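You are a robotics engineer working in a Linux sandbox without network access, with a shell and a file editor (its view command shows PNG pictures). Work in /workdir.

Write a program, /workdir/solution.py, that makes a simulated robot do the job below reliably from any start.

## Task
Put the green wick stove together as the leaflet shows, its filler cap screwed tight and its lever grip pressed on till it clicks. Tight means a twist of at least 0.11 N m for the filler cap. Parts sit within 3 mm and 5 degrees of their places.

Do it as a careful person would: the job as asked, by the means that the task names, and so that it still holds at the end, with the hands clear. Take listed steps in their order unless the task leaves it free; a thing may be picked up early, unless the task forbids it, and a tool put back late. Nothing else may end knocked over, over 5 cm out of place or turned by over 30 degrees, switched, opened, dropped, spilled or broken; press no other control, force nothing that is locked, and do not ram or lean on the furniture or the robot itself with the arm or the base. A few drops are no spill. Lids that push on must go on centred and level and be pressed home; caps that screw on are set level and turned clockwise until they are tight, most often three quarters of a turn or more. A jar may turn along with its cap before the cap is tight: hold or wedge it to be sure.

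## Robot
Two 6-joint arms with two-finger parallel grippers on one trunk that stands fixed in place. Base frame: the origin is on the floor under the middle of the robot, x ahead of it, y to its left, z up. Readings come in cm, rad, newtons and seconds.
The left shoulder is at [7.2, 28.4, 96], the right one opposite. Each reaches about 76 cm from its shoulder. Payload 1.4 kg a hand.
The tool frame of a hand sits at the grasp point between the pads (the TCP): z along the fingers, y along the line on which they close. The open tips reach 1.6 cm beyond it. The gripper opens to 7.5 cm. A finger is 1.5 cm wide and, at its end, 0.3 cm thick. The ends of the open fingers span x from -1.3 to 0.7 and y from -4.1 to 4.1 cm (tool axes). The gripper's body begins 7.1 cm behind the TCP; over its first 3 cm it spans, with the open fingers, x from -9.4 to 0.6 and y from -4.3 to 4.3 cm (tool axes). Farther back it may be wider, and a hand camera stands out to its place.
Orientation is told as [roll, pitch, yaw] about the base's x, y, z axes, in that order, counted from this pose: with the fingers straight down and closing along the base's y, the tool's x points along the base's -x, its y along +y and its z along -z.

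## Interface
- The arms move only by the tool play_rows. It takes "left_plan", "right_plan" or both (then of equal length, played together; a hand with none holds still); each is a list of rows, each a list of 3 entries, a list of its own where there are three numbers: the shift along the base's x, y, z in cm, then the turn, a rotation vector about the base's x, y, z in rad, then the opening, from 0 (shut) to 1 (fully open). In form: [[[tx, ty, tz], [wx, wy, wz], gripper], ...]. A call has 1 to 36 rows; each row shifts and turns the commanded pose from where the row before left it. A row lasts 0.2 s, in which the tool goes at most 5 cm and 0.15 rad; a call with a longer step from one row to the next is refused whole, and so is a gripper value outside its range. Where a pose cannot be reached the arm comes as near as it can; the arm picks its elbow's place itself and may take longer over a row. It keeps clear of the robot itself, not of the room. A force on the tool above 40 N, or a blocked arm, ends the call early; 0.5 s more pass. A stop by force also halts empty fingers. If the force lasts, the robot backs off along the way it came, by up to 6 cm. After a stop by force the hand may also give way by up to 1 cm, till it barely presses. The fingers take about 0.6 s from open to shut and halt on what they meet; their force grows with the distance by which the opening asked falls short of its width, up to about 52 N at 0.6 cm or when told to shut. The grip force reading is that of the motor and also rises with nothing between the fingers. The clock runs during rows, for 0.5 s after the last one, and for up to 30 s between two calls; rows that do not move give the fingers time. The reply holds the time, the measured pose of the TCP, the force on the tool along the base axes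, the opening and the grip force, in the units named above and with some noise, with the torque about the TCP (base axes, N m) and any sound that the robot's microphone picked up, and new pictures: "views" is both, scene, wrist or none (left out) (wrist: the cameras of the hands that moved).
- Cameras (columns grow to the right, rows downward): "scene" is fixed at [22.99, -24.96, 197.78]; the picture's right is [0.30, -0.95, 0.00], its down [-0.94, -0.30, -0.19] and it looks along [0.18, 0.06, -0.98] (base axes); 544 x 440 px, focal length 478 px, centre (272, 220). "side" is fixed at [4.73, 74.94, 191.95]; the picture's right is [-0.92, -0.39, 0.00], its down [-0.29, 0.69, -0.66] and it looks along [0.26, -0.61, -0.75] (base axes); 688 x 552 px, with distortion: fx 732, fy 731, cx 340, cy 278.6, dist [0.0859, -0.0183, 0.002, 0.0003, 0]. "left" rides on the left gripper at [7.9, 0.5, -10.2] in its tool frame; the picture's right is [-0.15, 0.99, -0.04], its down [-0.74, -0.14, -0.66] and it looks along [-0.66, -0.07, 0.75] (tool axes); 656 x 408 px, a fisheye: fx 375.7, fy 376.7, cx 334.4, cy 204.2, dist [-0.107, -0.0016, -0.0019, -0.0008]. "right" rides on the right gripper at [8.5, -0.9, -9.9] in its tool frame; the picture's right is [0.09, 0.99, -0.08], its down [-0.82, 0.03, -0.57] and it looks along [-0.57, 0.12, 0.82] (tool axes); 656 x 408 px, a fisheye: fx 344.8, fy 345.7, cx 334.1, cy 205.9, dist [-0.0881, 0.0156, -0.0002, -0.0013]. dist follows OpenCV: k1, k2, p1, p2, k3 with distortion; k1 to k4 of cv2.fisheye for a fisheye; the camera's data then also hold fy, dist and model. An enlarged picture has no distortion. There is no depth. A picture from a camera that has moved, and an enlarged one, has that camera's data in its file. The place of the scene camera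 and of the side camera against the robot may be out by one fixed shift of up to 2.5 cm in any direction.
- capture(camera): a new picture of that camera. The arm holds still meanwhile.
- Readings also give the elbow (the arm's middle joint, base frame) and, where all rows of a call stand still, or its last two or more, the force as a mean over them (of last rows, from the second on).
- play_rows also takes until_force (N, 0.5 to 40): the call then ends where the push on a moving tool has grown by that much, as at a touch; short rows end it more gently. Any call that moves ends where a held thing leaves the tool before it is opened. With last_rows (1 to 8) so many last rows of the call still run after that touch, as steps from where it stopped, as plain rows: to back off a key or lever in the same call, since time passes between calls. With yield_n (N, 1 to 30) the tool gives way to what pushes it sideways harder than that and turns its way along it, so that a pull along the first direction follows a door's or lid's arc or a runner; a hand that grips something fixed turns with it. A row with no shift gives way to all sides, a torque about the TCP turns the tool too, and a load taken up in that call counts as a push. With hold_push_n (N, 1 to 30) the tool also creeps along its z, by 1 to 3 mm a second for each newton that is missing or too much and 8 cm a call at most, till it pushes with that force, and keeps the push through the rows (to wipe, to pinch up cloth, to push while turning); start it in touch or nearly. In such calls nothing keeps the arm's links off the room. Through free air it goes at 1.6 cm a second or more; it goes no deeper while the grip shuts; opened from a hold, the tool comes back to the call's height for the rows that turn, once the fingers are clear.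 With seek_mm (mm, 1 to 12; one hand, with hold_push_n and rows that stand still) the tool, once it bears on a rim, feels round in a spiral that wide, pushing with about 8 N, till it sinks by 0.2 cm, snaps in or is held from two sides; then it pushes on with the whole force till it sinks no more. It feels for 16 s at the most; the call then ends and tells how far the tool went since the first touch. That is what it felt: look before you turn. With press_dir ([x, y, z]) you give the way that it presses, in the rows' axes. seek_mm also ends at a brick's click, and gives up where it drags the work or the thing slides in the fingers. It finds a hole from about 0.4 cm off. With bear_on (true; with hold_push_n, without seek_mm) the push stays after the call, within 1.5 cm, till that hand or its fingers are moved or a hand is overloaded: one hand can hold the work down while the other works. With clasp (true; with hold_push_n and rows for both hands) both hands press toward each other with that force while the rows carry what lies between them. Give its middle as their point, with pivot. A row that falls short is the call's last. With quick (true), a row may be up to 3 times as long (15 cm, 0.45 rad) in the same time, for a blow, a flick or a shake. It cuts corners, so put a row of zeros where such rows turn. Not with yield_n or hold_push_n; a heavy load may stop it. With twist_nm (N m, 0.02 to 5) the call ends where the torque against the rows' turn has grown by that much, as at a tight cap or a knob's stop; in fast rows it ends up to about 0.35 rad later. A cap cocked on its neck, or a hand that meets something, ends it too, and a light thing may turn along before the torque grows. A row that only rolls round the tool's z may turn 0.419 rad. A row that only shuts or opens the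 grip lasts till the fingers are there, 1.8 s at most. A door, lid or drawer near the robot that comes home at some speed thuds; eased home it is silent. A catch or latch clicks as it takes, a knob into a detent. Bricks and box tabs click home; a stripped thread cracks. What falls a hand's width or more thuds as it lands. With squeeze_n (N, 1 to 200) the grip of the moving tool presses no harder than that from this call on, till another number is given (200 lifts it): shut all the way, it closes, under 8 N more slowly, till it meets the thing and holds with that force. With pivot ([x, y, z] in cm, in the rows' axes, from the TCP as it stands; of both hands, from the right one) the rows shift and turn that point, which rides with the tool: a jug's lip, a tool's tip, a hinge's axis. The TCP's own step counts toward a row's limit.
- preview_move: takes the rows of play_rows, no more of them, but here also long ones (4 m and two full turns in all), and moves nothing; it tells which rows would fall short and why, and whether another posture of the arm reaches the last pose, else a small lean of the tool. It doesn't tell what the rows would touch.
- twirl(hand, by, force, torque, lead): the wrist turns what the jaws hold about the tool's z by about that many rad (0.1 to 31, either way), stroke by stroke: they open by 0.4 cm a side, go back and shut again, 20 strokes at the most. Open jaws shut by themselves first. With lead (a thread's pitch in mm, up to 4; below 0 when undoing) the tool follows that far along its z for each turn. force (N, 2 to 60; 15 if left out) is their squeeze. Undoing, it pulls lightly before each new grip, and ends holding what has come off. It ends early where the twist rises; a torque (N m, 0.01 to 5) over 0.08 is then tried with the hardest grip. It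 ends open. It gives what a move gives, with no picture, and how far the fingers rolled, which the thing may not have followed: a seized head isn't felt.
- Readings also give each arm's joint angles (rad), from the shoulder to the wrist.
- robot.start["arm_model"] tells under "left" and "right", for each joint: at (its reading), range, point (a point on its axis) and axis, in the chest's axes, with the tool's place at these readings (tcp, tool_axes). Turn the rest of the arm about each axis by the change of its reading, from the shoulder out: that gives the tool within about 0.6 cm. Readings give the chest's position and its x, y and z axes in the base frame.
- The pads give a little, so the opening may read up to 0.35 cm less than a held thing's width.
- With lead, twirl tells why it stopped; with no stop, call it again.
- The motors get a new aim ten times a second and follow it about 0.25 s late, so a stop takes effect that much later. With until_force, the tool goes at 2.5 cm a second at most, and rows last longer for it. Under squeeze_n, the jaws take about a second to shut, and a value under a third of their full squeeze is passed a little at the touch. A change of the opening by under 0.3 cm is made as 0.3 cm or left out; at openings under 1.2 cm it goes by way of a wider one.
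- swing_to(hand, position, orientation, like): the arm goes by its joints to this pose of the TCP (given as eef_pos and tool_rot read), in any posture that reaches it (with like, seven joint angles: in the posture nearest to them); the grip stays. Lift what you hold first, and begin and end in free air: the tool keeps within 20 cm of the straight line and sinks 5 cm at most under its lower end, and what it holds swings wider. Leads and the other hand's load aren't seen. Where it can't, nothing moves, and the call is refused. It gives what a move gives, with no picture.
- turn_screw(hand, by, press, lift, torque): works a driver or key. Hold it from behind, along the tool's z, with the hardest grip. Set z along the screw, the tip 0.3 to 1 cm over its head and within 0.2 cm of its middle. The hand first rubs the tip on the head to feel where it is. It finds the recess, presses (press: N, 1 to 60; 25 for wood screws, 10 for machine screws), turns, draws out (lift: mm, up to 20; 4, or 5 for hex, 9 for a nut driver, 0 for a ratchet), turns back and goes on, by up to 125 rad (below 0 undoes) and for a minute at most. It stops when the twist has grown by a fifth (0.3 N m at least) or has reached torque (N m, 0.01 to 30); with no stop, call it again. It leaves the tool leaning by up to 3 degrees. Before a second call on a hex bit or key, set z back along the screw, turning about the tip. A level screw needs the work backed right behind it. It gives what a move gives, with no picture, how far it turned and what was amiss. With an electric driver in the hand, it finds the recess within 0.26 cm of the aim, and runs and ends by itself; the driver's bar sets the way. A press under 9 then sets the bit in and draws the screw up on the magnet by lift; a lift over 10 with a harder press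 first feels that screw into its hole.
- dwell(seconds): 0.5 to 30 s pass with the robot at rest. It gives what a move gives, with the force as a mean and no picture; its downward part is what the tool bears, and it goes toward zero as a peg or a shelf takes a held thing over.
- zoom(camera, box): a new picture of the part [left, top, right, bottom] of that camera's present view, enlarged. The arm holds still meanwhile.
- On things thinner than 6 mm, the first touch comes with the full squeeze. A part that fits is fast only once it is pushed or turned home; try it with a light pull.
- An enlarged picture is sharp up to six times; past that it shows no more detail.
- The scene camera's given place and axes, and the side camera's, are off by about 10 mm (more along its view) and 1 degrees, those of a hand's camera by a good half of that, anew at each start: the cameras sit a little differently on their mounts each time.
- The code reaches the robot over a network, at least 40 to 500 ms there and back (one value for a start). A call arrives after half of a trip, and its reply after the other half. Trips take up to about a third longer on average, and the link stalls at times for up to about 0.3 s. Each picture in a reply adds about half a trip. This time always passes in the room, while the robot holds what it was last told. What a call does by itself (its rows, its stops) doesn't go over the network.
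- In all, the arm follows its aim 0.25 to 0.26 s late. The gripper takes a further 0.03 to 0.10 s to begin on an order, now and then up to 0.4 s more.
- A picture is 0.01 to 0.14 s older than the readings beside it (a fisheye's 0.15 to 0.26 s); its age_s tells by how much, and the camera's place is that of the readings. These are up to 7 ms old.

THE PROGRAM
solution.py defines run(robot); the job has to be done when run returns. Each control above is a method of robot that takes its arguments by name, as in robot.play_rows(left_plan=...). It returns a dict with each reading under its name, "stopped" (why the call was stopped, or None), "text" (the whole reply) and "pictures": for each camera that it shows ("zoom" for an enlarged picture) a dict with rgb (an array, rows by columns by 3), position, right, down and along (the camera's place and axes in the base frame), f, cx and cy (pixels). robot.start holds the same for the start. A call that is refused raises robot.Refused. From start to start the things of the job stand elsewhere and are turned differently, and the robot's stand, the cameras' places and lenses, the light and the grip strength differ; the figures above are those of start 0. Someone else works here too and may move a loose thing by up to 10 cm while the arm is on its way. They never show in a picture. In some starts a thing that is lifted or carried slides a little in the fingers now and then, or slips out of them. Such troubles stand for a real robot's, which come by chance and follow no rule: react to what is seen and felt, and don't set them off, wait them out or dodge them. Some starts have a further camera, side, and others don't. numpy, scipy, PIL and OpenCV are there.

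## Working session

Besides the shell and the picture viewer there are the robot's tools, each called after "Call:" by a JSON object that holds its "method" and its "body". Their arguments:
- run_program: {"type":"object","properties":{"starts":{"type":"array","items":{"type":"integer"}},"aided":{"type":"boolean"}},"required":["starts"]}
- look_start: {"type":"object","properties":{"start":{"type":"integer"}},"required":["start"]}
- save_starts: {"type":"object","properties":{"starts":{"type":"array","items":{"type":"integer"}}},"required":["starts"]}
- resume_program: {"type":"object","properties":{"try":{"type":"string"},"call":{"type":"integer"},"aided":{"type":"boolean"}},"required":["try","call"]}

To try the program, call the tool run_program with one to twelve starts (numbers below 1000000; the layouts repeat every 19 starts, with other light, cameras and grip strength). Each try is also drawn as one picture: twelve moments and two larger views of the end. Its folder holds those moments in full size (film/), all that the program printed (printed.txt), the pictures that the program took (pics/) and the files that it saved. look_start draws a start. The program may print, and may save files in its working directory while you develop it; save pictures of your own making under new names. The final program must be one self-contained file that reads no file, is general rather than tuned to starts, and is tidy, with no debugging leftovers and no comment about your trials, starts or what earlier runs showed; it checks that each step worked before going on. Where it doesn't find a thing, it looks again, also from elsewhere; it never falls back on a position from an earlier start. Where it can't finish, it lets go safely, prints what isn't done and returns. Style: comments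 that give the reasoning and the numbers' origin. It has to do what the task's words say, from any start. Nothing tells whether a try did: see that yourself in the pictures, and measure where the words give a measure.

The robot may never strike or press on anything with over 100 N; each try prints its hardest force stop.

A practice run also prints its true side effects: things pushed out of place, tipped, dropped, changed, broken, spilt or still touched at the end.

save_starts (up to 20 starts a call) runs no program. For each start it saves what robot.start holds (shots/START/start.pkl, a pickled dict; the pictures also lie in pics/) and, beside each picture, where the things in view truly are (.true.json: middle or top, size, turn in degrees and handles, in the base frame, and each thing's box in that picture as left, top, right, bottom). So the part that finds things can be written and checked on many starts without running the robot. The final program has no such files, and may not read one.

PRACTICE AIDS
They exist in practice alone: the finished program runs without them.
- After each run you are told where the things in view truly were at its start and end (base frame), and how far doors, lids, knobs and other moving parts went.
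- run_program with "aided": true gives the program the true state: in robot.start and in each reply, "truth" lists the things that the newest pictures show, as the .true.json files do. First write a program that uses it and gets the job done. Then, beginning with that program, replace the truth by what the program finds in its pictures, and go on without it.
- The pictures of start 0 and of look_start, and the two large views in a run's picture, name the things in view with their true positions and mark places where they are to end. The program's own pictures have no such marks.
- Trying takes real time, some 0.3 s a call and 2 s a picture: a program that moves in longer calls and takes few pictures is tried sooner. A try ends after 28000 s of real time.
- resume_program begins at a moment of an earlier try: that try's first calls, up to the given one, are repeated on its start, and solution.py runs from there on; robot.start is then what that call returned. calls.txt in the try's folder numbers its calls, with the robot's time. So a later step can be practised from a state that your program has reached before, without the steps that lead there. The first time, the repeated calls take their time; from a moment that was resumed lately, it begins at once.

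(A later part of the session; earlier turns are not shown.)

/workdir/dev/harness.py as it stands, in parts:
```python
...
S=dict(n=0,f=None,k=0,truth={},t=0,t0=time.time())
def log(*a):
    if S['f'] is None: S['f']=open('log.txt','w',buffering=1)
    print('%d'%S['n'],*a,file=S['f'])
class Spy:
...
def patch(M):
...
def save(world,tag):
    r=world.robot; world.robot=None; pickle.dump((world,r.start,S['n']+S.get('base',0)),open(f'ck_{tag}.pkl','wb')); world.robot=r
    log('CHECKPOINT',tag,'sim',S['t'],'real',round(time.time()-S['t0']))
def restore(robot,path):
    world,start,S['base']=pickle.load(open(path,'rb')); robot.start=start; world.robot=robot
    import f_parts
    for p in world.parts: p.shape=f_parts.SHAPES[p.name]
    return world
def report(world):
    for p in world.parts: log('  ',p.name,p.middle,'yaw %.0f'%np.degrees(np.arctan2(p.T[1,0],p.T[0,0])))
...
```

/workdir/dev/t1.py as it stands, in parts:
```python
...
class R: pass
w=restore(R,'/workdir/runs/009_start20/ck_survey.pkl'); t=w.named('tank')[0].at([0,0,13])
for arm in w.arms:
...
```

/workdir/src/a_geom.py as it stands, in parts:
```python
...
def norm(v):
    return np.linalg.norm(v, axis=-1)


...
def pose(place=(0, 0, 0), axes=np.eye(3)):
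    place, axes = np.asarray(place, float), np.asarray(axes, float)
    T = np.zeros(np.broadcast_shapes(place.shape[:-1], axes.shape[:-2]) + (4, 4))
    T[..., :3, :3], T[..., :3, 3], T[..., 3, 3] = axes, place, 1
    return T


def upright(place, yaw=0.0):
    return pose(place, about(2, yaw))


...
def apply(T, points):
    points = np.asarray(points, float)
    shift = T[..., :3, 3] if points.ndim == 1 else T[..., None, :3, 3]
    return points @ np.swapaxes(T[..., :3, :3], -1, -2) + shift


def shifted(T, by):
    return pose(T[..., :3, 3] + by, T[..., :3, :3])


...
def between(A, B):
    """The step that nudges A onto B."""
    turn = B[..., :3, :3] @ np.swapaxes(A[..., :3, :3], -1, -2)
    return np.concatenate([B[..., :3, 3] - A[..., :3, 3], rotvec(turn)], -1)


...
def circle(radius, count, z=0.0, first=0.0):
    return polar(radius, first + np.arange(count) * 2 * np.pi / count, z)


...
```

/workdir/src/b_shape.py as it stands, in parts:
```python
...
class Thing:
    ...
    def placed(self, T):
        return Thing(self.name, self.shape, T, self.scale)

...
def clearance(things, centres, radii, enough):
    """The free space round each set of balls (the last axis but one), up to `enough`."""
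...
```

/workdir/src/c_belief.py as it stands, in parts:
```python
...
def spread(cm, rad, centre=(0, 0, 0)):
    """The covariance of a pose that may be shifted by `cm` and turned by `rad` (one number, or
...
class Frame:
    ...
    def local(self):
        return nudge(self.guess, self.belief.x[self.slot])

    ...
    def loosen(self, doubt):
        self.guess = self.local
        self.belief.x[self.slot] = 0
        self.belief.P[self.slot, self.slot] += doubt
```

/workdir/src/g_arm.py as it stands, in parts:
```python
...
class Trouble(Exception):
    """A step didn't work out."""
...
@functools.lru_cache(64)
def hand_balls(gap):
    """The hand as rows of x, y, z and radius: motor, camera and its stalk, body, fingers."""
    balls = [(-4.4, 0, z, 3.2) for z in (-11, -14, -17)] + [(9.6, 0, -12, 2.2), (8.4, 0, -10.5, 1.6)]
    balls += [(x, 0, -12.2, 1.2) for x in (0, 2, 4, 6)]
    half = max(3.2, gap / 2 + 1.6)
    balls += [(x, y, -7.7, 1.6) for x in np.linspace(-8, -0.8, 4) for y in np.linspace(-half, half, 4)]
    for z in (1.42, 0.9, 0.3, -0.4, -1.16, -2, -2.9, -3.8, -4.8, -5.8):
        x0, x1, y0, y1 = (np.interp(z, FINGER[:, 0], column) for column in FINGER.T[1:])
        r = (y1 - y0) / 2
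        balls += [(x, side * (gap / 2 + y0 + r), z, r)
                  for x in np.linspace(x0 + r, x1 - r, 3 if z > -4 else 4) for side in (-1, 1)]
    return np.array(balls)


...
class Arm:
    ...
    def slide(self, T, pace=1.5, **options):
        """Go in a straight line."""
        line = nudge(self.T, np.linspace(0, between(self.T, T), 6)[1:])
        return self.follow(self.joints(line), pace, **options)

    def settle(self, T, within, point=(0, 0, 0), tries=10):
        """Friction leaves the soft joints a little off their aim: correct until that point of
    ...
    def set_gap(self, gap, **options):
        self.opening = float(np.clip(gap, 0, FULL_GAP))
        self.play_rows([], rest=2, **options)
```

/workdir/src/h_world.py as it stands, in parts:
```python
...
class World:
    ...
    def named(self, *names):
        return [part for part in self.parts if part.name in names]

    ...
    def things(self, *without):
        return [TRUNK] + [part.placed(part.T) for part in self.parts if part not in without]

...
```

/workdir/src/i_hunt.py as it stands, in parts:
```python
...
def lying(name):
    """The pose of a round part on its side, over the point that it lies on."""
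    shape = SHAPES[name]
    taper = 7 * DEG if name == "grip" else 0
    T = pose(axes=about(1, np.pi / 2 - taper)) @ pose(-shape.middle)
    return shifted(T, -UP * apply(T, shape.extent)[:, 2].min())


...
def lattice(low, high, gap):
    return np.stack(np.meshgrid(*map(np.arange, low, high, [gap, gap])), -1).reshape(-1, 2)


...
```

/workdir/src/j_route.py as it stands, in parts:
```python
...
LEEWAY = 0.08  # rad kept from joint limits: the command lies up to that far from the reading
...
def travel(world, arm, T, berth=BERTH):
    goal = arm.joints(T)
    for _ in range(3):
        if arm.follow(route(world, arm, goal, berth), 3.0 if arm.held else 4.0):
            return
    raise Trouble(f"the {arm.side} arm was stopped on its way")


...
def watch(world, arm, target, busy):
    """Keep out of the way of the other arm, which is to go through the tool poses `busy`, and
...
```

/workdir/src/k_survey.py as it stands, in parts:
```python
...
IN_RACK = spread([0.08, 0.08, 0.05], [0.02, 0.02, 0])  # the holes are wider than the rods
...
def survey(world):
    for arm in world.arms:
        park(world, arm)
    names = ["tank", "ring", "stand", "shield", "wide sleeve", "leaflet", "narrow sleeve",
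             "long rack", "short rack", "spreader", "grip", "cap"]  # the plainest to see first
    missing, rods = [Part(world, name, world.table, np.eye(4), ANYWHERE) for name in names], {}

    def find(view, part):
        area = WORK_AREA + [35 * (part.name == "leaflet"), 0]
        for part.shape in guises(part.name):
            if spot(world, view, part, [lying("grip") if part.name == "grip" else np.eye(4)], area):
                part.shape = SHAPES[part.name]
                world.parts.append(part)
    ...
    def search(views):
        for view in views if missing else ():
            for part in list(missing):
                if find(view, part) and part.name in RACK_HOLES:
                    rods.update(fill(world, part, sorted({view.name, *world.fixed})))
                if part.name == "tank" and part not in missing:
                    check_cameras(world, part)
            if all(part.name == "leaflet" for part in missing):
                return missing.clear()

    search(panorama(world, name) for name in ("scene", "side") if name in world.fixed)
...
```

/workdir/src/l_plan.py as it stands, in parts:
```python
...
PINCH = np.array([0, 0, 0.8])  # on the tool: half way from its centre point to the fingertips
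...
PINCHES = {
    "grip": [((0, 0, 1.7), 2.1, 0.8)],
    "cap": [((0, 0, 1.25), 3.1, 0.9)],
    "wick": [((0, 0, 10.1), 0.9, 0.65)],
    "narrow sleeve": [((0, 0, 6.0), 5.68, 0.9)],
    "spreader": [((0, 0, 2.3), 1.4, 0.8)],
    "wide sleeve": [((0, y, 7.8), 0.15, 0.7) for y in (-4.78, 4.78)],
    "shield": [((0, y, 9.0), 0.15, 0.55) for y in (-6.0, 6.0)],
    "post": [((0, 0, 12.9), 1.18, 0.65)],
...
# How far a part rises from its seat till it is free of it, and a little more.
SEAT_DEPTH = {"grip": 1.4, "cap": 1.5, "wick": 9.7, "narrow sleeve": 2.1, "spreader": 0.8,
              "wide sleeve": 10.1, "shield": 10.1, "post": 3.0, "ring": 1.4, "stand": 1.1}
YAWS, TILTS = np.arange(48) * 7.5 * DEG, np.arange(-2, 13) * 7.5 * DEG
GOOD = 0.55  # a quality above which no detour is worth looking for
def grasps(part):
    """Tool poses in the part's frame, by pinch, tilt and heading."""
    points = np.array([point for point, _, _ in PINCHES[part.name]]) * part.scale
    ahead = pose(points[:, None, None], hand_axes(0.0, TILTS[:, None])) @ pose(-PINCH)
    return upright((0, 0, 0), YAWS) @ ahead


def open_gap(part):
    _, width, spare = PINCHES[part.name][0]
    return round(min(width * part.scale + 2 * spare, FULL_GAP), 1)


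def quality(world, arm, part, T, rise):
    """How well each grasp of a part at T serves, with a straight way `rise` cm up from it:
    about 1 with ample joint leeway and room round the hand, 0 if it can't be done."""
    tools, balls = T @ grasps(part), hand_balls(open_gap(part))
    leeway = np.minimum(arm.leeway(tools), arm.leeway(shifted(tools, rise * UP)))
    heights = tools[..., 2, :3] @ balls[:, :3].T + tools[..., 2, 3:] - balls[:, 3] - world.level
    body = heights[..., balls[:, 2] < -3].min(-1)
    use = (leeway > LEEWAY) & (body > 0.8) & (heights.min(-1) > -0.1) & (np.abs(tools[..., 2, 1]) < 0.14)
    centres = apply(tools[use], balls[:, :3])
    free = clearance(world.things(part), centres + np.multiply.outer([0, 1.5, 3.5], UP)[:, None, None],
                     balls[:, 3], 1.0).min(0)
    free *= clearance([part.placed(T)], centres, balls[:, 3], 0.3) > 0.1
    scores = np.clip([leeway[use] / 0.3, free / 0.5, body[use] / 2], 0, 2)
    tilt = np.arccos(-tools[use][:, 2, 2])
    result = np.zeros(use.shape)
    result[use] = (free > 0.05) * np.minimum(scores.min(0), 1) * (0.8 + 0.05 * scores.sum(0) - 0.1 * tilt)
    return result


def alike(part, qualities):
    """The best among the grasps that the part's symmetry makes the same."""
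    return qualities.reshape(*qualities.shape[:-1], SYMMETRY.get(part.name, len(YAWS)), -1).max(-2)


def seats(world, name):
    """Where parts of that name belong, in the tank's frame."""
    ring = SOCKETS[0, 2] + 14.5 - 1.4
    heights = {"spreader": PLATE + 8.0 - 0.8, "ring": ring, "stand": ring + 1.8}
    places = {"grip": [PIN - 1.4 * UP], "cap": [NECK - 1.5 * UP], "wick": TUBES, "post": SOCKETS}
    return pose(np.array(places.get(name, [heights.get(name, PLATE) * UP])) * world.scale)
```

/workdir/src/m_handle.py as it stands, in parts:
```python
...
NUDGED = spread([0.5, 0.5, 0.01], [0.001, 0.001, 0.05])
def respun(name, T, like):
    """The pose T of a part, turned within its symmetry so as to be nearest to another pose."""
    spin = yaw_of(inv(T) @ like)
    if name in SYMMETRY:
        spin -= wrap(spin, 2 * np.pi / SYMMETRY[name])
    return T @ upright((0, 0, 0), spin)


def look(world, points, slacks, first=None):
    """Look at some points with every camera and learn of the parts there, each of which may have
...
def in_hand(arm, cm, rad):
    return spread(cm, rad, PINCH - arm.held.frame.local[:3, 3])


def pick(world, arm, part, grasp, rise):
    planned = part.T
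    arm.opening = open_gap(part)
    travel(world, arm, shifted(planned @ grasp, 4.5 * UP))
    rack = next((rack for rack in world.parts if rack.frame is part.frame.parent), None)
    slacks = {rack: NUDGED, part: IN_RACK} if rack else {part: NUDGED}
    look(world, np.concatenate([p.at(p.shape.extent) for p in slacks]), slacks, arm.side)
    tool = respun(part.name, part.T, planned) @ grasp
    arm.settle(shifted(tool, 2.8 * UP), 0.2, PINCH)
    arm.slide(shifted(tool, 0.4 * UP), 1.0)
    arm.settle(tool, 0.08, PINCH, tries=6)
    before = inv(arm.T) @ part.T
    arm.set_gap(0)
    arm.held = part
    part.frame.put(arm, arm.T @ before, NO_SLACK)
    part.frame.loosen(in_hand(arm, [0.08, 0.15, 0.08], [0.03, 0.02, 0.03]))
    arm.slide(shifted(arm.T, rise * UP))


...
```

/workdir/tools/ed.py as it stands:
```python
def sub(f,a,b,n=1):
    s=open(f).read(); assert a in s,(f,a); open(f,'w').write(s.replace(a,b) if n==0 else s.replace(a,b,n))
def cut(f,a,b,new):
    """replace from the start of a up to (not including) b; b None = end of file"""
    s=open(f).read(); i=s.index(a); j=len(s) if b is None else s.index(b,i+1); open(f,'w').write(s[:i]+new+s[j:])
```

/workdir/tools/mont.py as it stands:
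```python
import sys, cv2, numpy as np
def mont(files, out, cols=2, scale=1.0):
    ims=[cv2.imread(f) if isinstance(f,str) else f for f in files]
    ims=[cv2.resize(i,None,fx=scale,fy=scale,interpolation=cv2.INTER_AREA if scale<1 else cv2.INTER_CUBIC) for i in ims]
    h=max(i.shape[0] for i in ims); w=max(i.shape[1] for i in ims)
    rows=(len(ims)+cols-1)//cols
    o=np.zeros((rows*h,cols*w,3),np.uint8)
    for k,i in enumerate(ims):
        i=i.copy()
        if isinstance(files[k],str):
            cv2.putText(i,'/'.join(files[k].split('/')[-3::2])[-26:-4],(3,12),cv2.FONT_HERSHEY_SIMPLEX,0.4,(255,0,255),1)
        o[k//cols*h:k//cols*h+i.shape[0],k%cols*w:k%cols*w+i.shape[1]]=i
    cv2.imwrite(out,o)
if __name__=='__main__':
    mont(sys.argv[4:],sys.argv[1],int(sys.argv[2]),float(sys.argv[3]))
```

```bash
cd /workdir; for d in runs/012*; do echo $d; head -1 $d/log.txt; grep -E "MISSING|CHECK|Error|False|None| post" $d/log.txt | cut -c1-170; done; python -c "
import pstats; pstats.Stats('runs/012_start44/prof').sort_stats('cumtime').print_stats(32)" | grep -E "src|cv2|method|dev" | cut -c1-130
```

```text
runs/012_start43
0 {'OPENBLAS_NUM_THREADS': '1', 'OMP_NUM_THREADS': '1'} 2
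17  see#3 side tank False sup 0.01 n600 sh0.71 step [-0.3   0.13 -0.13] [ 0.32 -0.16  0.44] sw 0.000 
45  see#14 left tank False sup 0.69 n600 sh0.56 step [-0.44  1.52 -3.64] [ 3.31  0.71 -2.19] sw -0.014 
81 MISSING [] ['scene']
81    post [35.81 27.93 81.51] yaw -0
81    post [36.71 32.33 81.51] yaw -0
81    post [37.62 36.73 81.51] yaw -0
81 CHECKPOINT survey sim 240.7 real 347
runs/012_start44
0 {'OPENBLAS_NUM_THREADS': '1', 'OMP_NUM_THREADS': '1'} 2
89 MISSING [] ['scene', 'side']
89    post [ 44.87 -54.97  81.08] yaw -0
89    post [ 45.86 -50.69  81.08] yaw -0
89    post [ 46.85 -46.4   81.08] yaw -0
89 CHECKPOINT survey sim 188.7 real 286
        1    0.001    0.001  101.618  101.618 /workdir/src/k_survey.py:100(survey)
        2    0.001    0.001   90.132   45.066 /workdir/src/k_survey.py:116(search)
       13    0.001    0.000   88.864    6.836 /workdir/src/k_survey.py:107(find)
       13    0.001    0.000   88.857    6.835 /workdir/src/k_survey.py:32(spot)
       27    0.008    0.000   85.439    3.164 /workdir/src/i_hunt.py:120(finds)
      247    0.004    0.000   65.982    0.267 /workdir/dev/harness.py:32(match2)
      247    0.015    0.000   65.977    0.267 /workdir/src/h_world.py:137(match)
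     5932    0.697    0.000   50.748    0.009 /workdir/src/d_view.py:50(__init__)
      613    0.378    0.001   40.091    0.065 /workdir/src/d_view.py:121(rough_steps)
    12612    0.818    0.000   30.909    0.002 /workdir/src/b_shape.py:215(cast)
     6138    0.402    0.000   30.569    0.005 /workdir/src/d_view.py:108(scores)
   100706    0.598    0.000   27.293    0.000 /workdir/src/b_shape.py:184(cast)
       29    0.226    0.008   26.662    0.919 /workdir/src/i_hunt.py:68(candidates)
   100706    6.419    0.000   23.748    0.000 /workdir/src/b_shape.py:98(cast)
      651    0.437    0.001   22.689    0.035 /workdir/src/d_view.py:144(__init__)
     5932    5.092    0.001   19.150    0.003 /workdir/src/b_shape.py:74(edges)
  1079114   11.952    0.000   11.952    0.000 {method 'reduce' of 'numpy.ufunc' objects}
        2    0.001    0.000   11.445    5.723 /workdir/src/k_survey.py:73(calibrate)
    16948    0.467    0.000   10.347    0.001 /workdir/src/d_view.py:38(colours)
    18414    0.632    0.000    9.987    0.001 /workdir/src/d_view.py:113(<genexpr>)
       31    0.002    0.000    9.662    0.312 /workdir/dev/harness.py:33(sight2)
       31    0.001    0.000    9.332    0.301 /workdir/src/h_world.py:153(sight)
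    36689    6.837    0.000    6.837    0.000 /workdir/src/d_view.py:23(project)
   204387    1.324    0.000    6.637    0.000 /workdir/src/a_geom.py:88(polar)
    10523    0.923    0.000    6.295    0.001 /workdir/src/d_view.py:83(strength)
   464627    0.695    0.000    6.100    0.000 /workdir/src/a_geom.py:24(norm)
   385061    1.744    0.000    6.019    0.000 /workdir/src/a_geom.py:19(unit)
    12602    1.646    0.000    5.962    0.000 /workdir/src/d_view.py:35(inside)
```

```bash
cd /workdir && grep -hE "see#[0-9]+ (left|right) tank" runs/01[12]*/log.txt | awk '{print $7}' | sort | uniq -c | tr '\n' ' '; python - <<'E'
import sys; sys.path.insert(0,'tools')
from ed import *
f='src/l_plan.py'
sub(f,'"wick": 9.7','"wick": 9.0')
sub(f,'np.arange(-2, 13) * 7.5','np.arange(-18, 19) * 7.5')
cut(f,'def quality(','def alike','''def quality(world, arm, part, T, rise):
    """How well each grasp of a part at T serves, with a straight way `rise` cm up from it:
    about 1 with ample joint leeway and room round the hand, 0 if it can't be done."""
    tools, balls = T @ grasps(part), hand_balls(open_gap(part))
    result = np.zeros(tools.shape[:-2])
    use = np.flatnonzero(np.abs(tools[..., 2, 1]) < 0.2)
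    tools = tools.reshape(-1, 4, 4)[use]
    leeway = np.minimum(arm.leeway(tools), arm.leeway(shifted(tools, rise * UP)))
    heights = tools[:, 2, :3] @ balls[:, :3].T + tools[:, 2, 3:] - balls[:, 3] - world.level
    body = heights[:, balls[:, 2] < -3].min(1)
    keep = (leeway > LEEWAY) & (body > 0.8) & (heights.min(1) > -0.1)
    if not keep.any():
        return result
    use, tools, leeway, body = use[keep], tools[keep], leeway[keep], body[keep]
    centres = apply(tools, balls[:, :3])
    rising = centres + np.multiply.outer([0, 2, 4.5], UP)[:, None, None]
    free = clearance(world.things(part), rising, balls[:, 3], 1.0).min(0)
    free *= clearance([part.placed(T)], centres, balls[:, 3], 0.3) > 0.1
    scores = np.clip([leeway / 0.3, free / 0.5, body / 2], 0, 2)
    # Among those that serve, an upright hand with level jaws is the best.
    awkward = 0.1 * np.arccos(np.clip(-tools[:, 2, 2], -1, 1)) + np.abs(tools[:, 2, 1])
    result.flat[use] = ((free > 0.05) * np.minimum(scores.min(0), 1)
                        * (0.8 + 0.05 * scores.sum(0) - awkward))
    return result


''')
open(f,'a').write('''

class Place:
    """A pose of a part on a base (the tank or the table), and how well each arm grasps it there.
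    `depth` is how far the part has to rise to be free."""

    def __init__(self, world, part, base, local, depth):
        self.part, self.base, self.local, self.depth = part, base, local, depth
        self.each = np.array([quality(world, arm, part, self.T, depth + 2.5) for arm in world.arms])
        self.serves = alike(part, self.each)

    @property
    def T(self):
        return self.base.T @ self.local

    def grasp(self, index):
        """The best of the grasps that are alike to one in `serves`."""
        same = (*index[:3], slice(index[3], None, self.serves.shape[-1]))
        return grasps(self.part)[same[1:]][self.each[same].argmax()]


class Move:
    """Carrying a part from one place to another; `worth` says how good each grasp is there."""

    def __init__(self, world, source, target, worth, discount=1.0):
        both = np.minimum(source.serves, worth) * (1 + 0.05 * (source.serves + worth))
        self.index = np.unravel_index(both.argmax(), both.shape)
        self.value, self.arm = discount * both[self.index], world.arms[self.index[0]]
        self.part, self.source, self.target = source.part, source, target


def present_place(world, part):
    base, tank = part.frame.parent, world.named("tank")[0]
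    depth = 0.5 if base is world.table else SEAT_DEPTH[part.name] if base is tank.frame else 3.9
    return Place(world, part, base, part.frame.local, depth * part.scale)


def free_spots(world, part, count):
    """Roomy spots on the table. It surely reaches as far as the things that stood on it."""
    spots = np.insert(lattice(*WORK_AREA, 1.5), 2, world.level, 1)
    spots = spots[np.max(spots[:, :2] @ world.top[:, :2].T + world.top[:, 2], 1) < -3]
    column = spots[:, None] + np.multiply.outer([1, 4, 7, 10], UP)
    free = clearance(world.things(part), column, 0.0, part.radius + 6) - part.radius
    for thing in world.parts:  # nor inside a hollow one
        hollow = thing is not part and thing.name in ("tank", "ring", "stand", "shield", "wide sleeve")
        free[norm(spots - thing.T[:3, 3]) < hollow * norm(thing.shape.extent[0, :2])] = 0
    spots, free, chosen = spots[free > 1], free[free > 1], []
    apart = 30 - 0.5 * norm(spots[:, :2] - [35, 0])  # first where both arms reach well
    for _ in range(min(count, len(spots))):
        chosen.append(spots[np.argmax(np.minimum(apart, 14) + free - 0.15 * spots[:, 0])])
        apart = np.minimum(apart if len(chosen) > 1 else 99, norm(spots - chosen[-1]))
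    return chosen


def stopovers(world, part):
    """Places on the table at which a part can be let go and taken anew."""
    rests = [np.eye(4)] + [lying(part.name)] * int(part.T[2, 2] < 0.7)
    for spot_, rest in itertools.product(free_spots(world, part, 12), rests):
        standing = rest[2, 2] > 0.9
        count = 1 + 3 * (part.name in SYMMETRY) if standing else 12
        for yaw in np.arange(count) * 2 * np.pi / SYMMETRY.get(part.name, 1) / count:
            T = upright(spot_, yaw) @ pose(rest[:3, 3] * part.scale, rest[:3, :3])
            yield Place(world, part, world.table, inv(world.table.T) @ T, 0.5)


def detour(world, source, targets):
    """The first of up to four moves that bring a part to a target by way of the table."""
    stops, moves = list(stopovers(world, source.part)), []
    worth = np.max([target.serves for target in targets], 0)
    for discount in (0.6, 0.4, 0.27) if stops else ():
        worths = [np.minimum(stop.serves, np.minimum(stop.serves, worth).max()) for stop in stops]
        moves += [Move(world, source, *pair, discount) for pair in zip(stops, worths)]
        worth = np.max(worths, 0)
    return moves


def next_move(world, parts, free_seats):
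    """The best way to get one of these like parts to one of these seats, or nearer to it."""
    tank, part = world.named("tank")[0], parts[0]
    targets = [Place(world, part, tank.frame, seat, SEAT_DEPTH[part.name] * part.scale)
               for seat in free_seats]
    sources, moves = [], []
    for part in parts:
        sources.append(present_place(world, part))
        moves += [Move(world, sources[-1], target, target.serves) for target in targets]
        if max(move.value for move in moves) > 0.95:
            break
    if max(move.value for move in moves) < GOOD:
        moves += detour(world, max(sources, key=lambda source: source.serves.max()), targets)
    move = max(moves, key=lambda move: move.value)
    if move.value <= 0:
        raise Trouble(f"no hand can get the {part.name} to its place")
    return move
''')
f='src/k_survey.py'
sub(f,'''    return missing
''','''    feet = [part.at(part.shape.extent)[:, :2] for part in world.parts]
    world.top = ConvexHull(np.concatenate(feet)).equations
    return missing
''')
sub('dev/harness.py',"    return world\n","    world.top=f_parts.ConvexHull(np.concatenate([p.at(p.shape.extent)[:,:2] for p in world.parts])).equations if not hasattr(world,'top') else world.top\n    return world\n")
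E
cat > dev/t_plan.py <<'E'
from harness import *
from l_plan import *
ORDER=['grip','cap']+['wick']*8+['narrow sleeve','spreader','wide sleeve','shield']+['post']*3+['ring','stand']
class R: pass
for d in sys.argv[1:]:
    w=restore(R(),d+'/ck_survey.pkl'); tank=w.named('tank')[0]; out=[]; t0=time.time()
    for name in ORDER:
        s=name[:4]+':'
        for hop in range(5):
            free=[S for S in seats(w,name) if all(p.seat is None or norm(p.seat[:3,3]-S[:3,3])>.5 for p in w.named(name))]
            free=sorted(free,key=lambda S:-(tank.T@S)[0,3])[:2]
            todo=sorted([p for p in w.named(name) if p.seat is None],key=lambda p:(p.frame.parent is not w.table,p.T[0,3]))
            try: m=next_move(w,todo,free)
            except Trouble: s+='FAIL(%.2f,%.2f)'%(present_place(w,todo[0]).serves.max(),Place(w,todo[0],tank.frame,free[0],SEAT_DEPTH[name]).serves.max()); todo[0].frame.put(tank.frame,tank.T@free[0],NO_SLACK); todo[0].seat=free[0]; break
            s+='%s%d/%.2f>'%(m.arm.side[0],TILTS[m.index[1]]/DEG,m.value)
            m.part.frame.put(m.target.base,m.target.T,NO_SLACK)
            if m.target.base is tank.frame: m.part.seat=m.target.local; break
        out.append(s[:-1])
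    print(d[5:],'%ds'%(time.time()-t0),' '.join(out).replace('wick:','').replace('post:',''))
E
python dev/t_plan.py runs/011_start3[89] runs/011_start4[01] > tmp/1 & python dev/t_plan.py runs/011_start42 runs/012*; wait; cat tmp/1
```

```text
      1 0.69       1 0.74       3 0.75       1 0.77       1 0.78       2 0.79       7 0.80       4 0.81       6 0.82       8 0.83      16 0.84       4 0.85      19 0.86       5 0.87      12 0.88      17 0.89      17 0.90      10 0.91       6 0.92       1 0.93       2 0.94       1 0.95 011_start42 36s grip:r-135/0.90 cap:r-135/1.18 r-135/1.04 r-135/1.04 r-135/1.04 r-135/1.04 r-135/1.04 r-135/1.04 r-135/1.04 r-135/0.99 narr:r-135/1.10 spre:l-135/0.67>r-135/1.11 wide:r-127/0.67 shie:FAIL(1.01,0.00 r-135/1.15 r-135/1.13 FAIL(1.05,0.30 ring:l-135/0.66>r-127/1.09 stan:r-135/0.41
012_start43 21s grip:l-135/1.06 cap:l-135/1.17 l-135/1.05 r-135/1.05 r-135/1.04 r-135/1.05 r-135/1.05 r-135/1.05 r-135/1.05 r-135/0.95 narr:l-135/1.15 spre:l-135/1.16 wide:l-135/0.87 shie:FAIL(1.03,0.00 l-135/1.14 l-135/1.16 l-135/1.03 ring:r-135/1.03 stan:l-135/0.53
012_start44 27s grip:r-135/0.95 cap:r-135/1.19 r-135/1.05 r-135/1.05 r-135/1.05 r-135/1.05 r-135/1.05 r-135/1.05 r-135/1.05 r-135/1.01 narr:l-135/0.93 spre:l-135/0.66>r-135/1.10 wide:r-127/0.83 shie:FAIL(1.10,0.00 r-135/1.14 r-135/1.13 FAIL(1.06,0.00 ring:l-127/0.59>r-127/1.09 stan:r-135/0.52
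011_start38 36s grip:r-135/0.64>r-135/1.07 cap:r-135/1.20 r-135/1.04 r-135/1.04 r-135/1.04 r-135/1.04 r-135/1.04 r-135/1.04 r-135/1.04 r-135/1.04 narr:l-135/1.11 spre:r-135/1.17 wide:r-135/0.70 shie:FAIL(1.10,0.00 r-135/1.17 r-135/1.17 r-135/1.13 ring:r-127/1.12 stan:r-127/0.49
011_start39 27s grip:r-135/0.44>l-135/0.66>l-135/1.09 cap:r-135/1.13 r-135/1.08 r-135/1.08 r-135/1.09 r-135/1.09 r-135/1.10 r-135/1.10 r-135/1.10 r-135/1.06 narr:l-135/1.13 spre:r-135/1.16 wide:r-127/0.80 shie:FAIL(1.07,0.00 l-135/1.17 r-135/1.17 r-135/1.16 ring:r-127/1.11 stan:r-135/0.56
011_start40 22s grip:FAIL(0.00,1.06 cap:r-135/1.04 r-135/1.08 r-135/1.08 r-135/1.09 r-135/1.09 r-135/1.10 r-135/1.10 r-135/1.10 r-135/1.08 narr:l-135/1.11 spre:l-135/0.70>r-135/1.17 wide:r-127/0.89 shie:r-135/0.11 r-135/1.17 r-135/1.17 r-135/1.16 ring:r-135/1.12 stan:r-135/0.60
011_start41 20s grip:l-135/1.07 cap:r-135/1.15 l-135/1.05 r-135/1.06 r-135/1.06 r-135/1.09 r-135/1.08 r-135/1.09 r-135/1.09 r-135/1.05 narr:l-135/1.11 spre:r-135/1.14 wide:r-127/0.79 shie:FAIL(1.10,0.00 r-135/1.17 r-135/1.16 r-135/1.14 ring:r-135/1.11 stan:r-135/0.55
```

```bash
cd /workdir && grep -HE "^[0-9]+    (grip|cap)" runs/01[12]*/log.txt | cut -c10-80; cat > dev/t1.py <<'E'
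from harness import *
from l_plan import *
class R: pass
w=restore(R(),'runs/011_start40/ck_survey.pkl'); g=w.named('grip')[0]; a=w.arms[1]; w.parts=[w.named('tank')[0]]; w.parts[0].frame.guess[0,3]=300
for r in range(25,75,5):
    print(r,*['%3.0f'%(10*quality(w,a,g,upright([6+r,-30,w.level],y*DEG)@lying('grip'),3).max()) for y in range(0,181,15)])
E
python dev/t1.py; python tools/mont.py tmp/a.png 2 1 runs/011_start40/film/$(ls runs/011_start40/film | tail -1) runs/011_start40/pics/000_scene.png
```

```text
start38/log.txt:85    grip [ 47.35 -29.88  75.65] yaw 90
start38/log.txt:85    cap [ 29.07 -24.63  75.64] yaw -0
start39/log.txt:82    grip [ 39.08 -32.25  74.38] yaw -106
start39/log.txt:82    cap [ 22.19 -23.25  74.37] yaw -0
start40/log.txt:83    grip [ 21.92 -35.59  75.53] yaw 163
start40/log.txt:83    cap [ 22.38 -28.52  75.52] yaw 0
start41/log.txt:87    grip [ 25.73 -12.55  75.33] yaw 39
start41/log.txt:87    cap [27.1  19.23 75.32] yaw 0
start42/log.txt:85    grip [37.73 -3.29 74.81] yaw -9
start42/log.txt:85    cap [ 39.03 -22.13  74.8 ] yaw -0
start43/log.txt:98    grip [34.39 13.68 74.7 ] yaw -178
start43/log.txt:98    cap [35.63 21.95 74.69] yaw -0
start43/log.txt:81    grip [34.34 13.69 74.69] yaw -178
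start43/log.txt:81    cap [35.58 21.97 74.67] yaw 1
start44/log.txt:89    grip [ 39.9  -33.24  74.28] yaw -126
start44/log.txt:89    cap [44.96 -7.71 74.28] yaw -2
25  11  11  11  11  11  11  11  11  11  11  11  11  11
30  11  11  11  11  11  11  11  11  11  11  11  11  11
35  11  11  11  11  11  11  11  11  11  11  11  11  11
40  11  11  11  11  11  11  11  11  11  11  11  11  11
45  11  11  11  11  11  11  11  11  11  11  11  11  11
50  11  11  11  11  11  11  11  11  11  11  11  11  11
55  10  10  10  10  10   9   8   9  10  10  10  11  11
60  10  10  10   8   0   0   0   0   0  10  10  10  10
65   6   5   4   0   0   0   0   0   0   0   4   4   4
70   0   0   0   0   0   0   0   0   0   0   0   0   0
```

View /workdir/tmp/a.png

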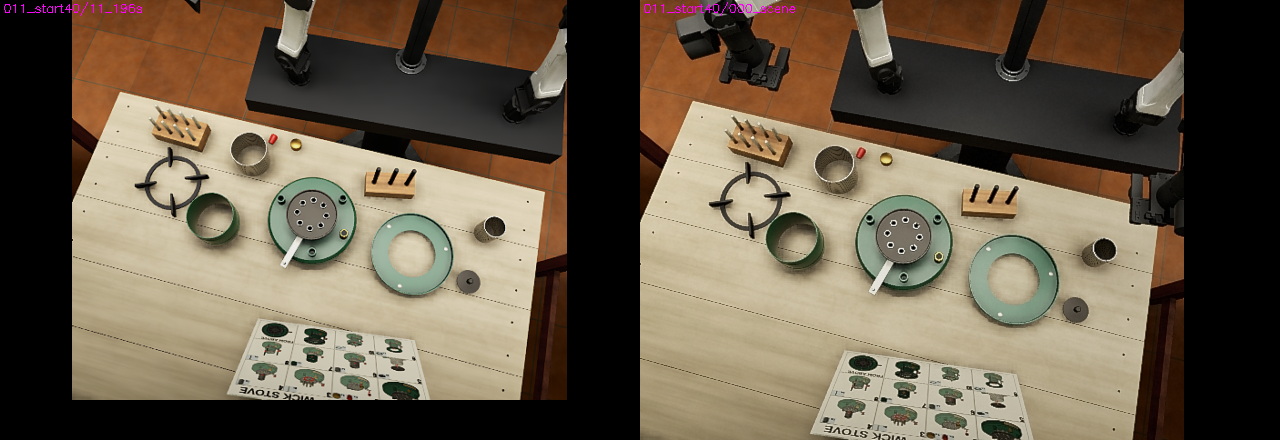

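```bash
cd /workdir && python - <<'E'
import sys; sys.path.insert(0,'tools')
from ed import *
f='src/l_plan.py'
sub(f,'((0, y, 9.0), 0.15, 0.55)','((0, y, 9.25), 0.15, 0.6)')
cut(f,'def open_gap','def quality','''def open_gap(part, seated=False):
    _, width, spare = PINCHES[part.name][0]
    if seated and part.name == "shield":  # the wide sleeve is only 1 cm away
        spare = 0.25
    return round(min(width * part.scale + 2 * spare, FULL_GAP), 1)


''')
sub(f,'def quality(world, arm, part, T, rise):','def quality(world, arm, part, T, rise, gap):')
sub(f,'hand_balls(open_gap(part))','hand_balls(gap)')
sub(f,'''        self.each = np.array([quality(world, arm, part, self.T, depth + 2.5) for arm in world.arms])
''','''        self.gap = open_gap(part, base is not world.table)
        self.each = np.array([quality(world, arm, part, self.T, depth + 2.5, self.gap)
                              for arm in world.arms])
''')
sub(f,'def next_move(','''def clearing(world, source):
    """Moves that set a loose part aside which keeps the hands from the source."""
    part = source.part
    for other in world.named(*PINCHES):
        if other is part or other.frame.parent is not world.table:
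            continue
        if norm(other.middle - part.middle) < other.radius + part.radius + 12:
            world.parts.remove(other)
            freed = present_place(world, part).serves.max()
            world.parts.append(other)
            if freed > source.serves.max() + 0.3:
                start = present_place(world, other)
                yield from (Move(world, start, stop, stop.serves, 0.25 * freed)
                            for stop in stopovers(world, other)
                            if norm(stop.T[:3, 3] - part.middle) > other.radius + 15)


def next_move(''')
sub(f,'''        moves += detour(world, max(sources, key=lambda source: source.serves.max()), targets)
''','''        source = max(sources, key=lambda source: source.serves.max())
        moves += detour(world, source, targets)
        moves += clearing(world, source) if source.serves.max() < GOOD else []
''')
f='dev/t_plan.py'
sub(f,'m.index[1]','m.index[2]'); sub(f,'[:2]\n','[:1]\n'); sub(f,"s+='%s%d","s+=('' if m.part.name==name else '['+m.part.name+']')+'%s%d")
f='src/m_handle.py'
cut(f,'def pick(',None,'''def extent(*parts):
    return np.concatenate([part.at(part.shape.extent) for part in parts])


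def pick(world, move):
    arm, part, grasp = move.arm, move.part, move.source.grasp(move.index)
    planned = part.T
    arm.opening = move.source.gap
    travel(world, arm, shifted(planned @ grasp, 4.5 * UP))
    rack = next((rack for rack in world.parts if rack.frame is part.frame.parent), None)
    slacks = {rack: NUDGED, part: IN_RACK} if rack else {part: NUDGED}
    look(world, extent(*slacks), slacks, arm.side)
    tool = respun(part.name, part.T, planned) @ grasp
    arm.settle(shifted(tool, 2.8 * UP), 0.2, PINCH)
    arm.slide(shifted(tool, 0.4 * UP), 1.0)
    arm.settle(tool, 0.08, PINCH, tries=6)
    before = inv(arm.T) @ part.T
    arm.set_gap(0)
    arm.held = part
    part.frame.put(arm, arm.T @ before, NO_SLACK)
    part.frame.loosen(in_hand(arm, [0.08, 0.15, 0.08], [0.03, 0.02, 0.03]))
    arm.slide(shifted(arm.T, (move.source.depth + 2) * UP))


class Delivery:
    """Bringing the held part of a move down on its target."""

    def __init__(self, world, move):
        self.world, self.arm, self.part, self.target = world, move.arm, move.part, move.target
        self.grasp, self.tank = move.target.grasp(move.index), world.named("tank")[0]

    def tool(self, height):
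        """The tool's pose that has the part so high over its place."""
        held, T = self.part.frame.local, self.target.T
        return shifted(respun(self.part.name, T, T @ self.grasp @ held), height * UP) @ inv(held)

    @property
    def height(self):
        return self.part.T[2, 3] - self.target.T[2, 3]

    def check(self):
        slacks = {self.part: in_hand(self.arm, [0.4, 0.05, 0.4], [0.04, 0.12, 0.04])}
        points = extent(self.part)
        if self.target.base is self.tank.frame:
            slacks = {self.tank: NUDGED, **slacks}
            points = np.r_[points, self.tank.at(circle(8, 8, 9))]
        return look(self.world, points, slacks, self.arm.side)

    def hover(self, height, within):
        self.arm.settle(self.tool(height), within, self.part.frame.local[:3, 3])

    def approach(self):
        depth = self.target.depth
        travel(self.world, self.arm, self.tool(depth + 2.5))
        self.check()
        self.hover(depth + 0.8, 0.15)
        self.check()
        self.hover(depth + 0.35, 0.05)

    def lower(self, drop):
        depth = self.target.depth
        for height in np.linspace(max(depth - 0.6, drop), drop, int((depth - drop) / 2.5) + 2):
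            self.arm.slide(self.tool(height), 0.7)
            yield height, between(self.tool(height) @ self.part.frame.local, self.part.T), self.arm.force
        self.arm.settle(self.tool(drop), 0.06, self.part.frame.local[:3, 3], tries=3)

    def release(self):
        arm, part, target, T = self.arm, self.part, self.target, self.part.T
        arm.set_gap(target.gap)
        arm.held = None
        part.seat = target.local if target.base is self.tank.frame else None
        part.frame.put(target.base, respun(part.name, target.T, T), spread([0.15, 0.15, 0.3], 0.02))
        arm.slide(shifted(arm.T, 4.5 * UP))
        look(self.world, np.r_[extent(part), self.tank.at(circle(8, 8, 9))], {self.tank: NUDGED, part: NO_SLACK}, arm.side)
''')
E
cat > dev/x1.py <<'E'
from harness import *
import m_handle as M
from m_handle import *
def fetch(w,name):
    tank=w.named('tank')[0]
    while True:
        free=[S for S in seats(w,name) if all(p.seat is None or norm(p.seat[:3,3]-S[:3,3])>.5 for p in w.named(name))]
        free=sorted(free,key=lambda S:-(tank.T@S)[0,3])[:1]
        todo=sorted([p for p in w.named(name) if p.seat is None],key=lambda p:(p.frame.parent is not w.table,p.T[0,3]))
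        m=next_move(w,todo,free); a=m.arm; log('=====',m.part.name,a.side,'q %.2f'%m.value,'tilt',round(TILTS[m.index[2]]/DEG),m.part.T[:3,3],m.target.T[:3,3])
        watch(w,w.other(a),m.target.T[:3,3]+(m.target.depth+2)*UP,[a.T,m.source.T@m.source.grasp(m.index),shifted(m.target.T@m.target.grasp(m.index),m.target.depth*UP)])
        pick(w,m); log('gap',a.gap,a.force,a.moment); d=Delivery(w,m); d.approach()
        if m.target.base is tank.frame: return d
        put(d)
def put(d,drop=.1):
    for h,e,F in d.lower(drop): log('  h %.1f'%h,e[:3],e[3:]/DEG,F)
    d.check(); d.release(); result(d)
def result(d):
    p=d.part; e=between(respun(p.name,d.target.local,p.frame.local),p.frame.local); log('RESULT',e[:3],e[3:]/DEG)
E
cat > solution.py <<'E'
import sys; sys.path.insert(0,'/workdir/dev')
from x1 import *
def run(robot):
    patch(M); w=restore(Spy(robot),'/workdir/runs/011_start41/ck_survey.pkl')
    try:
        for n in ['narrow sleeve','spreader','wide sleeve','shield','post']: put(fetch(w,n)); save(w,n[:4])
    except Exception: log(traceback.format_exc())
E
(python dev/t_plan.py runs/011_start4[02] runs/012_start44 > tmp/1 &)
```

```text
(no output)
```

Call:
{"method": "resume_program", "body": {"try": "011_start41", "call": 87}}

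```text
start 41: the program ran to its end; ended at 488 s after 224 calls; force stops 1, the hardest at 168 N; side effects: stove wick block tipped; the hand isn't clear of stove shell; picture: runs/013_start41/film.png
truly, at the start (base frame, cm): stove tank middle [45.9, -13.9, 79.2], turned -76.0 degrees; stove wick middle [24.4, 9.4, 80.2], turned 113.0 degrees; stove wick middle [24.9, 6.0, 80.2], turned 34.0 degrees; stove wick middle [29.2, 3.0, 80.2], turned 54.0 degrees; stove wick middle [25.8, -0.9, 80.2], turned 153.0 degrees; stove wick middle [28.3, 9.9, 80.2], turned 54.0 degrees; stove wick middle [35.1, -53.7, 80.2], turned -69.0 degrees; stove wick middle [34.2, -58.0, 80.2], turned 108.0 degrees; stove wick middle [28.7, 6.5, 80.2], turned 121.0 degrees; narrow burner sleeve middle [31.1, 28.9, 78.1], turned 67.0 degrees; wide burner sleeve middle [44.7, -36.3, 78.6], turned -91.0 degrees; heat shield middle [31.2, -39.4, 79.1], turned -167.0 degrees; flame spreader middle [24.1, -29.7, 75.7], turned 147.0 degrees; stove post middle [29.7, -0.4, 81.8], turned -94.0 degrees; stove post middle [25.4, 2.5, 81.8], turned -96.0 degrees; stove post middle [36.0, -49.5, 81.8], turned 152.0 degrees
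truly, at the end (base frame, cm): stove tank middle [45.9, -13.9, 79.2], turned -76.0 degrees; stove wick middle [72.9, -17.1, 79.6], turned 62.0 degrees; stove wick middle [71.5, -20.2, 79.6], turned 76.0 degrees; stove wick middle [70.2, -23.5, 75.7], turned 63.0 degrees; stove wick middle [68.5, -26.4, 79.6], turned 60.0 degrees; stove wick middle [73.1, -17.1, 75.7], turned 68.0 degrees; stove wick middle [35.1, -53.7, 80.2], turned -69.0 degrees; stove wick middle [34.2, -58.0, 80.2], turned 108.0 degrees; stove wick middle [71.7, -20.2, 75.7], turned 64.0 degrees; narrow burner sleeve middle [46.3, -15.3, 87.3], turned 88.0 degrees; wide burner sleeve middle [46.3, -15.3, 87.8], turned -9.0 degrees; heat shield middle [46.2, -15.4, 88.3], turned 147.0 degrees; flame spreader middle [46.2, -15.3, 91.8], turned 86.0 degrees; stove post middle [70.0, -27.1, 76.0], turned -115.0 degrees; stove post middle [71.5, -24.0, 79.8], turned -115.0 degrees; stove post middle [36.0, -49.5, 81.8], turned 152.0 degrees
```

```bash
cd /workdir; cat tmp/1; ls runs | tail -1; grep -vE "see" runs/013*/log.txt | cut -c1-150
```

```text
011_start40 20s grip:[wide sleeve]r22/0.25>r-112/0.55>r67/1.03 cap:r-14/1.04 r14/1.08 r14/1.08 r14/1.08 r14/1.09 r14/1.09 r14/1.10 r14/1.10 r14/1.10 narr:l52/1.11 spre:l0/0.70>r22/1.17 wide:r37/0.89 shie:r37/0.75 r29/1.16 r22/1.17 r22/1.17 ring:r22/1.12 stan:r14/0.60
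011_start42 24s grip:r67/0.90 cap:r14/1.18 r59/1.04 r59/1.04 r59/1.04 r59/1.04 r59/1.04 r59/1.04 r59/1.04 r59/1.04 narr:r45/1.10 spre:l0/0.67>r37/1.11 wide:r45/0.67 shie:r52/0.59 FAIL(1.07,0.30 r29/1.15 r37/1.13 ring:l29/0.66>r37/1.09 stan:r45/0.41
012_start44 19s grip:r59/0.95 cap:r14/1.19 r52/1.05 r52/1.05 r52/1.05 r52/1.05 r52/1.05 r52/1.05 r52/1.05 r52/1.05 narr:l59/0.93 spre:l0/0.66>r37/1.10 wide:r52/0.83 shie:r52/0.69 FAIL(1.06,0.00 r37/1.14 r37/1.13 ring:l45/0.59>r37/1.09 stan:r45/0.52
013_start41
0 ===== narrow sleeve left q 1.11 tilt 45 [30.49 28.73 74.4 ] [ 45.54 -15.48  83.5 ]
7  settle left 0.148 calls 1 F [-0.7 -1.2  0.7]
10  settle left 0.052 calls 2 F [ 0.6 -0.6  0. ]
12 gap 5.47 [ 0.5 -0.7 -1.7] [ 0.02 -0.02  0.  ]
22  settle left 0.121 calls 5 F [ 0.8 -1.5 -0.1]
30  settle left 0.050 calls 4 F [0.1 0.2 0.2]
31   h 1.4 [ 0.09 -0.06  0.56] [-0.32 -0.12  0.09] [ 1.5 -2.5 -0.9]
32   h 0.1 [0.04 0.07 0.3 ] [-0.27 -0.19  0.11] [-1.6  0.8 -0.6]
35  settle left 0.066 calls 3 F [-0.8  1.8  0.1]
45 RESULT [ 0.02 -0.09  0.07] [-0.14  0.22  0.  ]
45 CHECKPOINT narr sim 260.8 real 200
45 ===== spreader right q 1.13 tilt 15 [ 23.4  -29.77  74.35] [ 45.59 -15.47  90.4 ]
52  settle right 0.136 calls 1 F [-1.  -0.5  0.8]
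55  settle right 0.075 calls 2 F [ 0.7 -0.5  0.9]
57 gap 1.2 [ 0.1 -0.2 -1.4] [ 0.02 -0.03  0.01]
63  settle right 0.113 calls 1 F [ 0.1 -0.1  0. ]
69  settle right 0.024 calls 2 F [-0.9 -0.2 -1.8]
70   h 0.2 [0.   0.02 0.15] [-0.1   0.05 -0.02] [ 1.   0.4 -0.2]
71   h 0.1 [0.11 0.03 0.03] [ 0.05 -0.57 -0.03] [ 0.2  0.5 -0.4]
74  settle right 0.038 calls 3 F [-0.7 -0.3 -0.7]
84 RESULT [0.08 0.05 0.11] [-0.18 -0.01  0.  ]
84 CHECKPOINT spre sim 304.2 real 256
84 ===== wide sleeve right q 0.94 tilt 38 [ 43.91 -36.38  74.32] [ 45.59 -15.47  83.41]
91  settle right 0.120 calls 2 F [-0.2 -0.4  0.5]
93  settle right 0.034 calls 1 F [1.  0.6 0.7]
95 gap 0.29 [-2.1  0.8 -1.6] [-0.01 -0.05 -0.06]
102  settle right 0.047 calls 2 F [1.3 0.1 0.2]
108  settle right 0.046 calls 2 F [ 1.4  0.1 -0.1]
109   h 9.2 [-0.03  0.03  0.17] [ 0.05 -0.07 -0.15] [0.6 0.2 0.2]
110   h 6.9 [-0.01 -0.    0.04] [ 0.06 -0.15 -0.18] [-0.4  0.1 -0.8]
111   h 4.6 [-0.01 -0.03  0.38] [ 0.07 -0.3  -0.13] [ 0.2 -0.1  0. ]
112   h 2.4 [ 0.09 -0.04  0.14] [-0.03 -0.17  0.12] [ 0.9 -0.6 -0.7]
113   h 0.1 [ 0.05 -0.04 -0.05] [ 0.04 -0.26  0.11] [ 0.  -0.8  0.3]
114  settle right 0.034 calls 1 F [-2.1 -0.2 -0.7]
124 RESULT [-0.02 -0.01  0.1 ] [ 0.02  0.25 -0.  ]
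124 CHECKPOINT wide sim 356.5 real 326
124 ===== shield right q 0.71 tilt 38 [ 30.48 -39.4   74.3 ] [ 45.58 -15.47  83.4 ]
131  settle right 0.134 calls 2 F [-1.6  0.7  0.4]
137  settle right 0.074 calls 5 F [-0.1 -1.5 -0.8]
139 gap 0.27 [ 0.3  0.  -1.4] [-0.06 -0.04 -0.02]
146  settle right 0.101 calls 2 F [ 0.2  0.1 -1.4]
156  settle right 0.039 calls 6 F [-0.7 -0.7 -1.3]
157   h 9.2 [ 0.01 -0.03  0.21] [0.12 0.15 0.01] [-0.4 -0.8 -1.9]
158   h 6.9 [ 0.07 -0.03  0.06] [ 0.04  0.15 -0.04] [-1.  -0.1  0.3]
159   h 4.6 [ 0.03 -0.05 -0.19] [-0.16 -0.12 -0.08] [ 2.5  0.2 -1.9]
160   h 2.4 [-0.01 -0.05  0.02] [-0.09 -0.36 -0.02] [ 1.1 -1.2 -0.7]
161   h 0.1 [-0.13 -0.    0.11] [ 0.05  0.03 -0.01] [ 0.3  0.1 -1.9]
164  settle right 0.050 calls 3 F [-1.5  0.7 -2.1]
174 RESULT [0.14 0.01 0.03] [ 0.18 -0.03 -0.  ]
174 CHECKPOINT shie sim 418.0 real 397
174 ===== post right q 1.14 tilt 38 [24.73  2.43 74.87] [ 54.49 -13.29  79.6 ]
181  settle right 0.156 calls 1 F [-0.1 -0.4  0.5]
183  settle right 0.023 calls 1 F [ 0.6 -0.3 -0.2]
185 gap 1.03 [ 0.1  0.2 -4.2] [-0.02  0.06  0.01]
200  settle right 1.436 calls 10 F [ 6.1  3.9 16.8]
208 TEXT play_rows stopped in row 3 (right hand): the arm was blocked; the commanded pose is now the measured one stops so far: 1 | stopped in row 3 (
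208  settle right 2.040 calls 4 F [ 0.8 -0.6 -1. ]
209 TEXT play_rows None stops so far: 1
209   h 2.3 [3.25 1.38 1.  ] [ 2.25 -4.85  0.35] [3.5 2.4 0.9]
210 TEXT play_rows None stops so far: 1
210   h 1.2 [3.02 1.21 2.02] [ 2.12 -5.07 -0.  ] [5.6 2.  3.1]
211 TEXT play_rows None stops so far: 1
211   h 0.1 [2.92 1.19 3.  ] [ 1.88 -5.42  0.08] [3.8 2.  9. ]
212 TEXT play_rows None stops so far: 1
213 TEXT play_rows None stops so far: 1
214 TEXT play_rows None stops so far: 1
214  settle right 3.952 calls 3 F [ 3.   1.9 24.3]
219 TEXT play_rows stopped in row 1 (right hand): the force on the tool passed its limit at 168 N (the readings are from after the stop); the commande
220 TEXT play_rows None stops so far: 2, the hardest at 168 N
224 RESULT [-0.   -0.01  0.04] [ 0.07 -0.09  0.  ]
224 CHECKPOINT post sim 485.4 real 531
```

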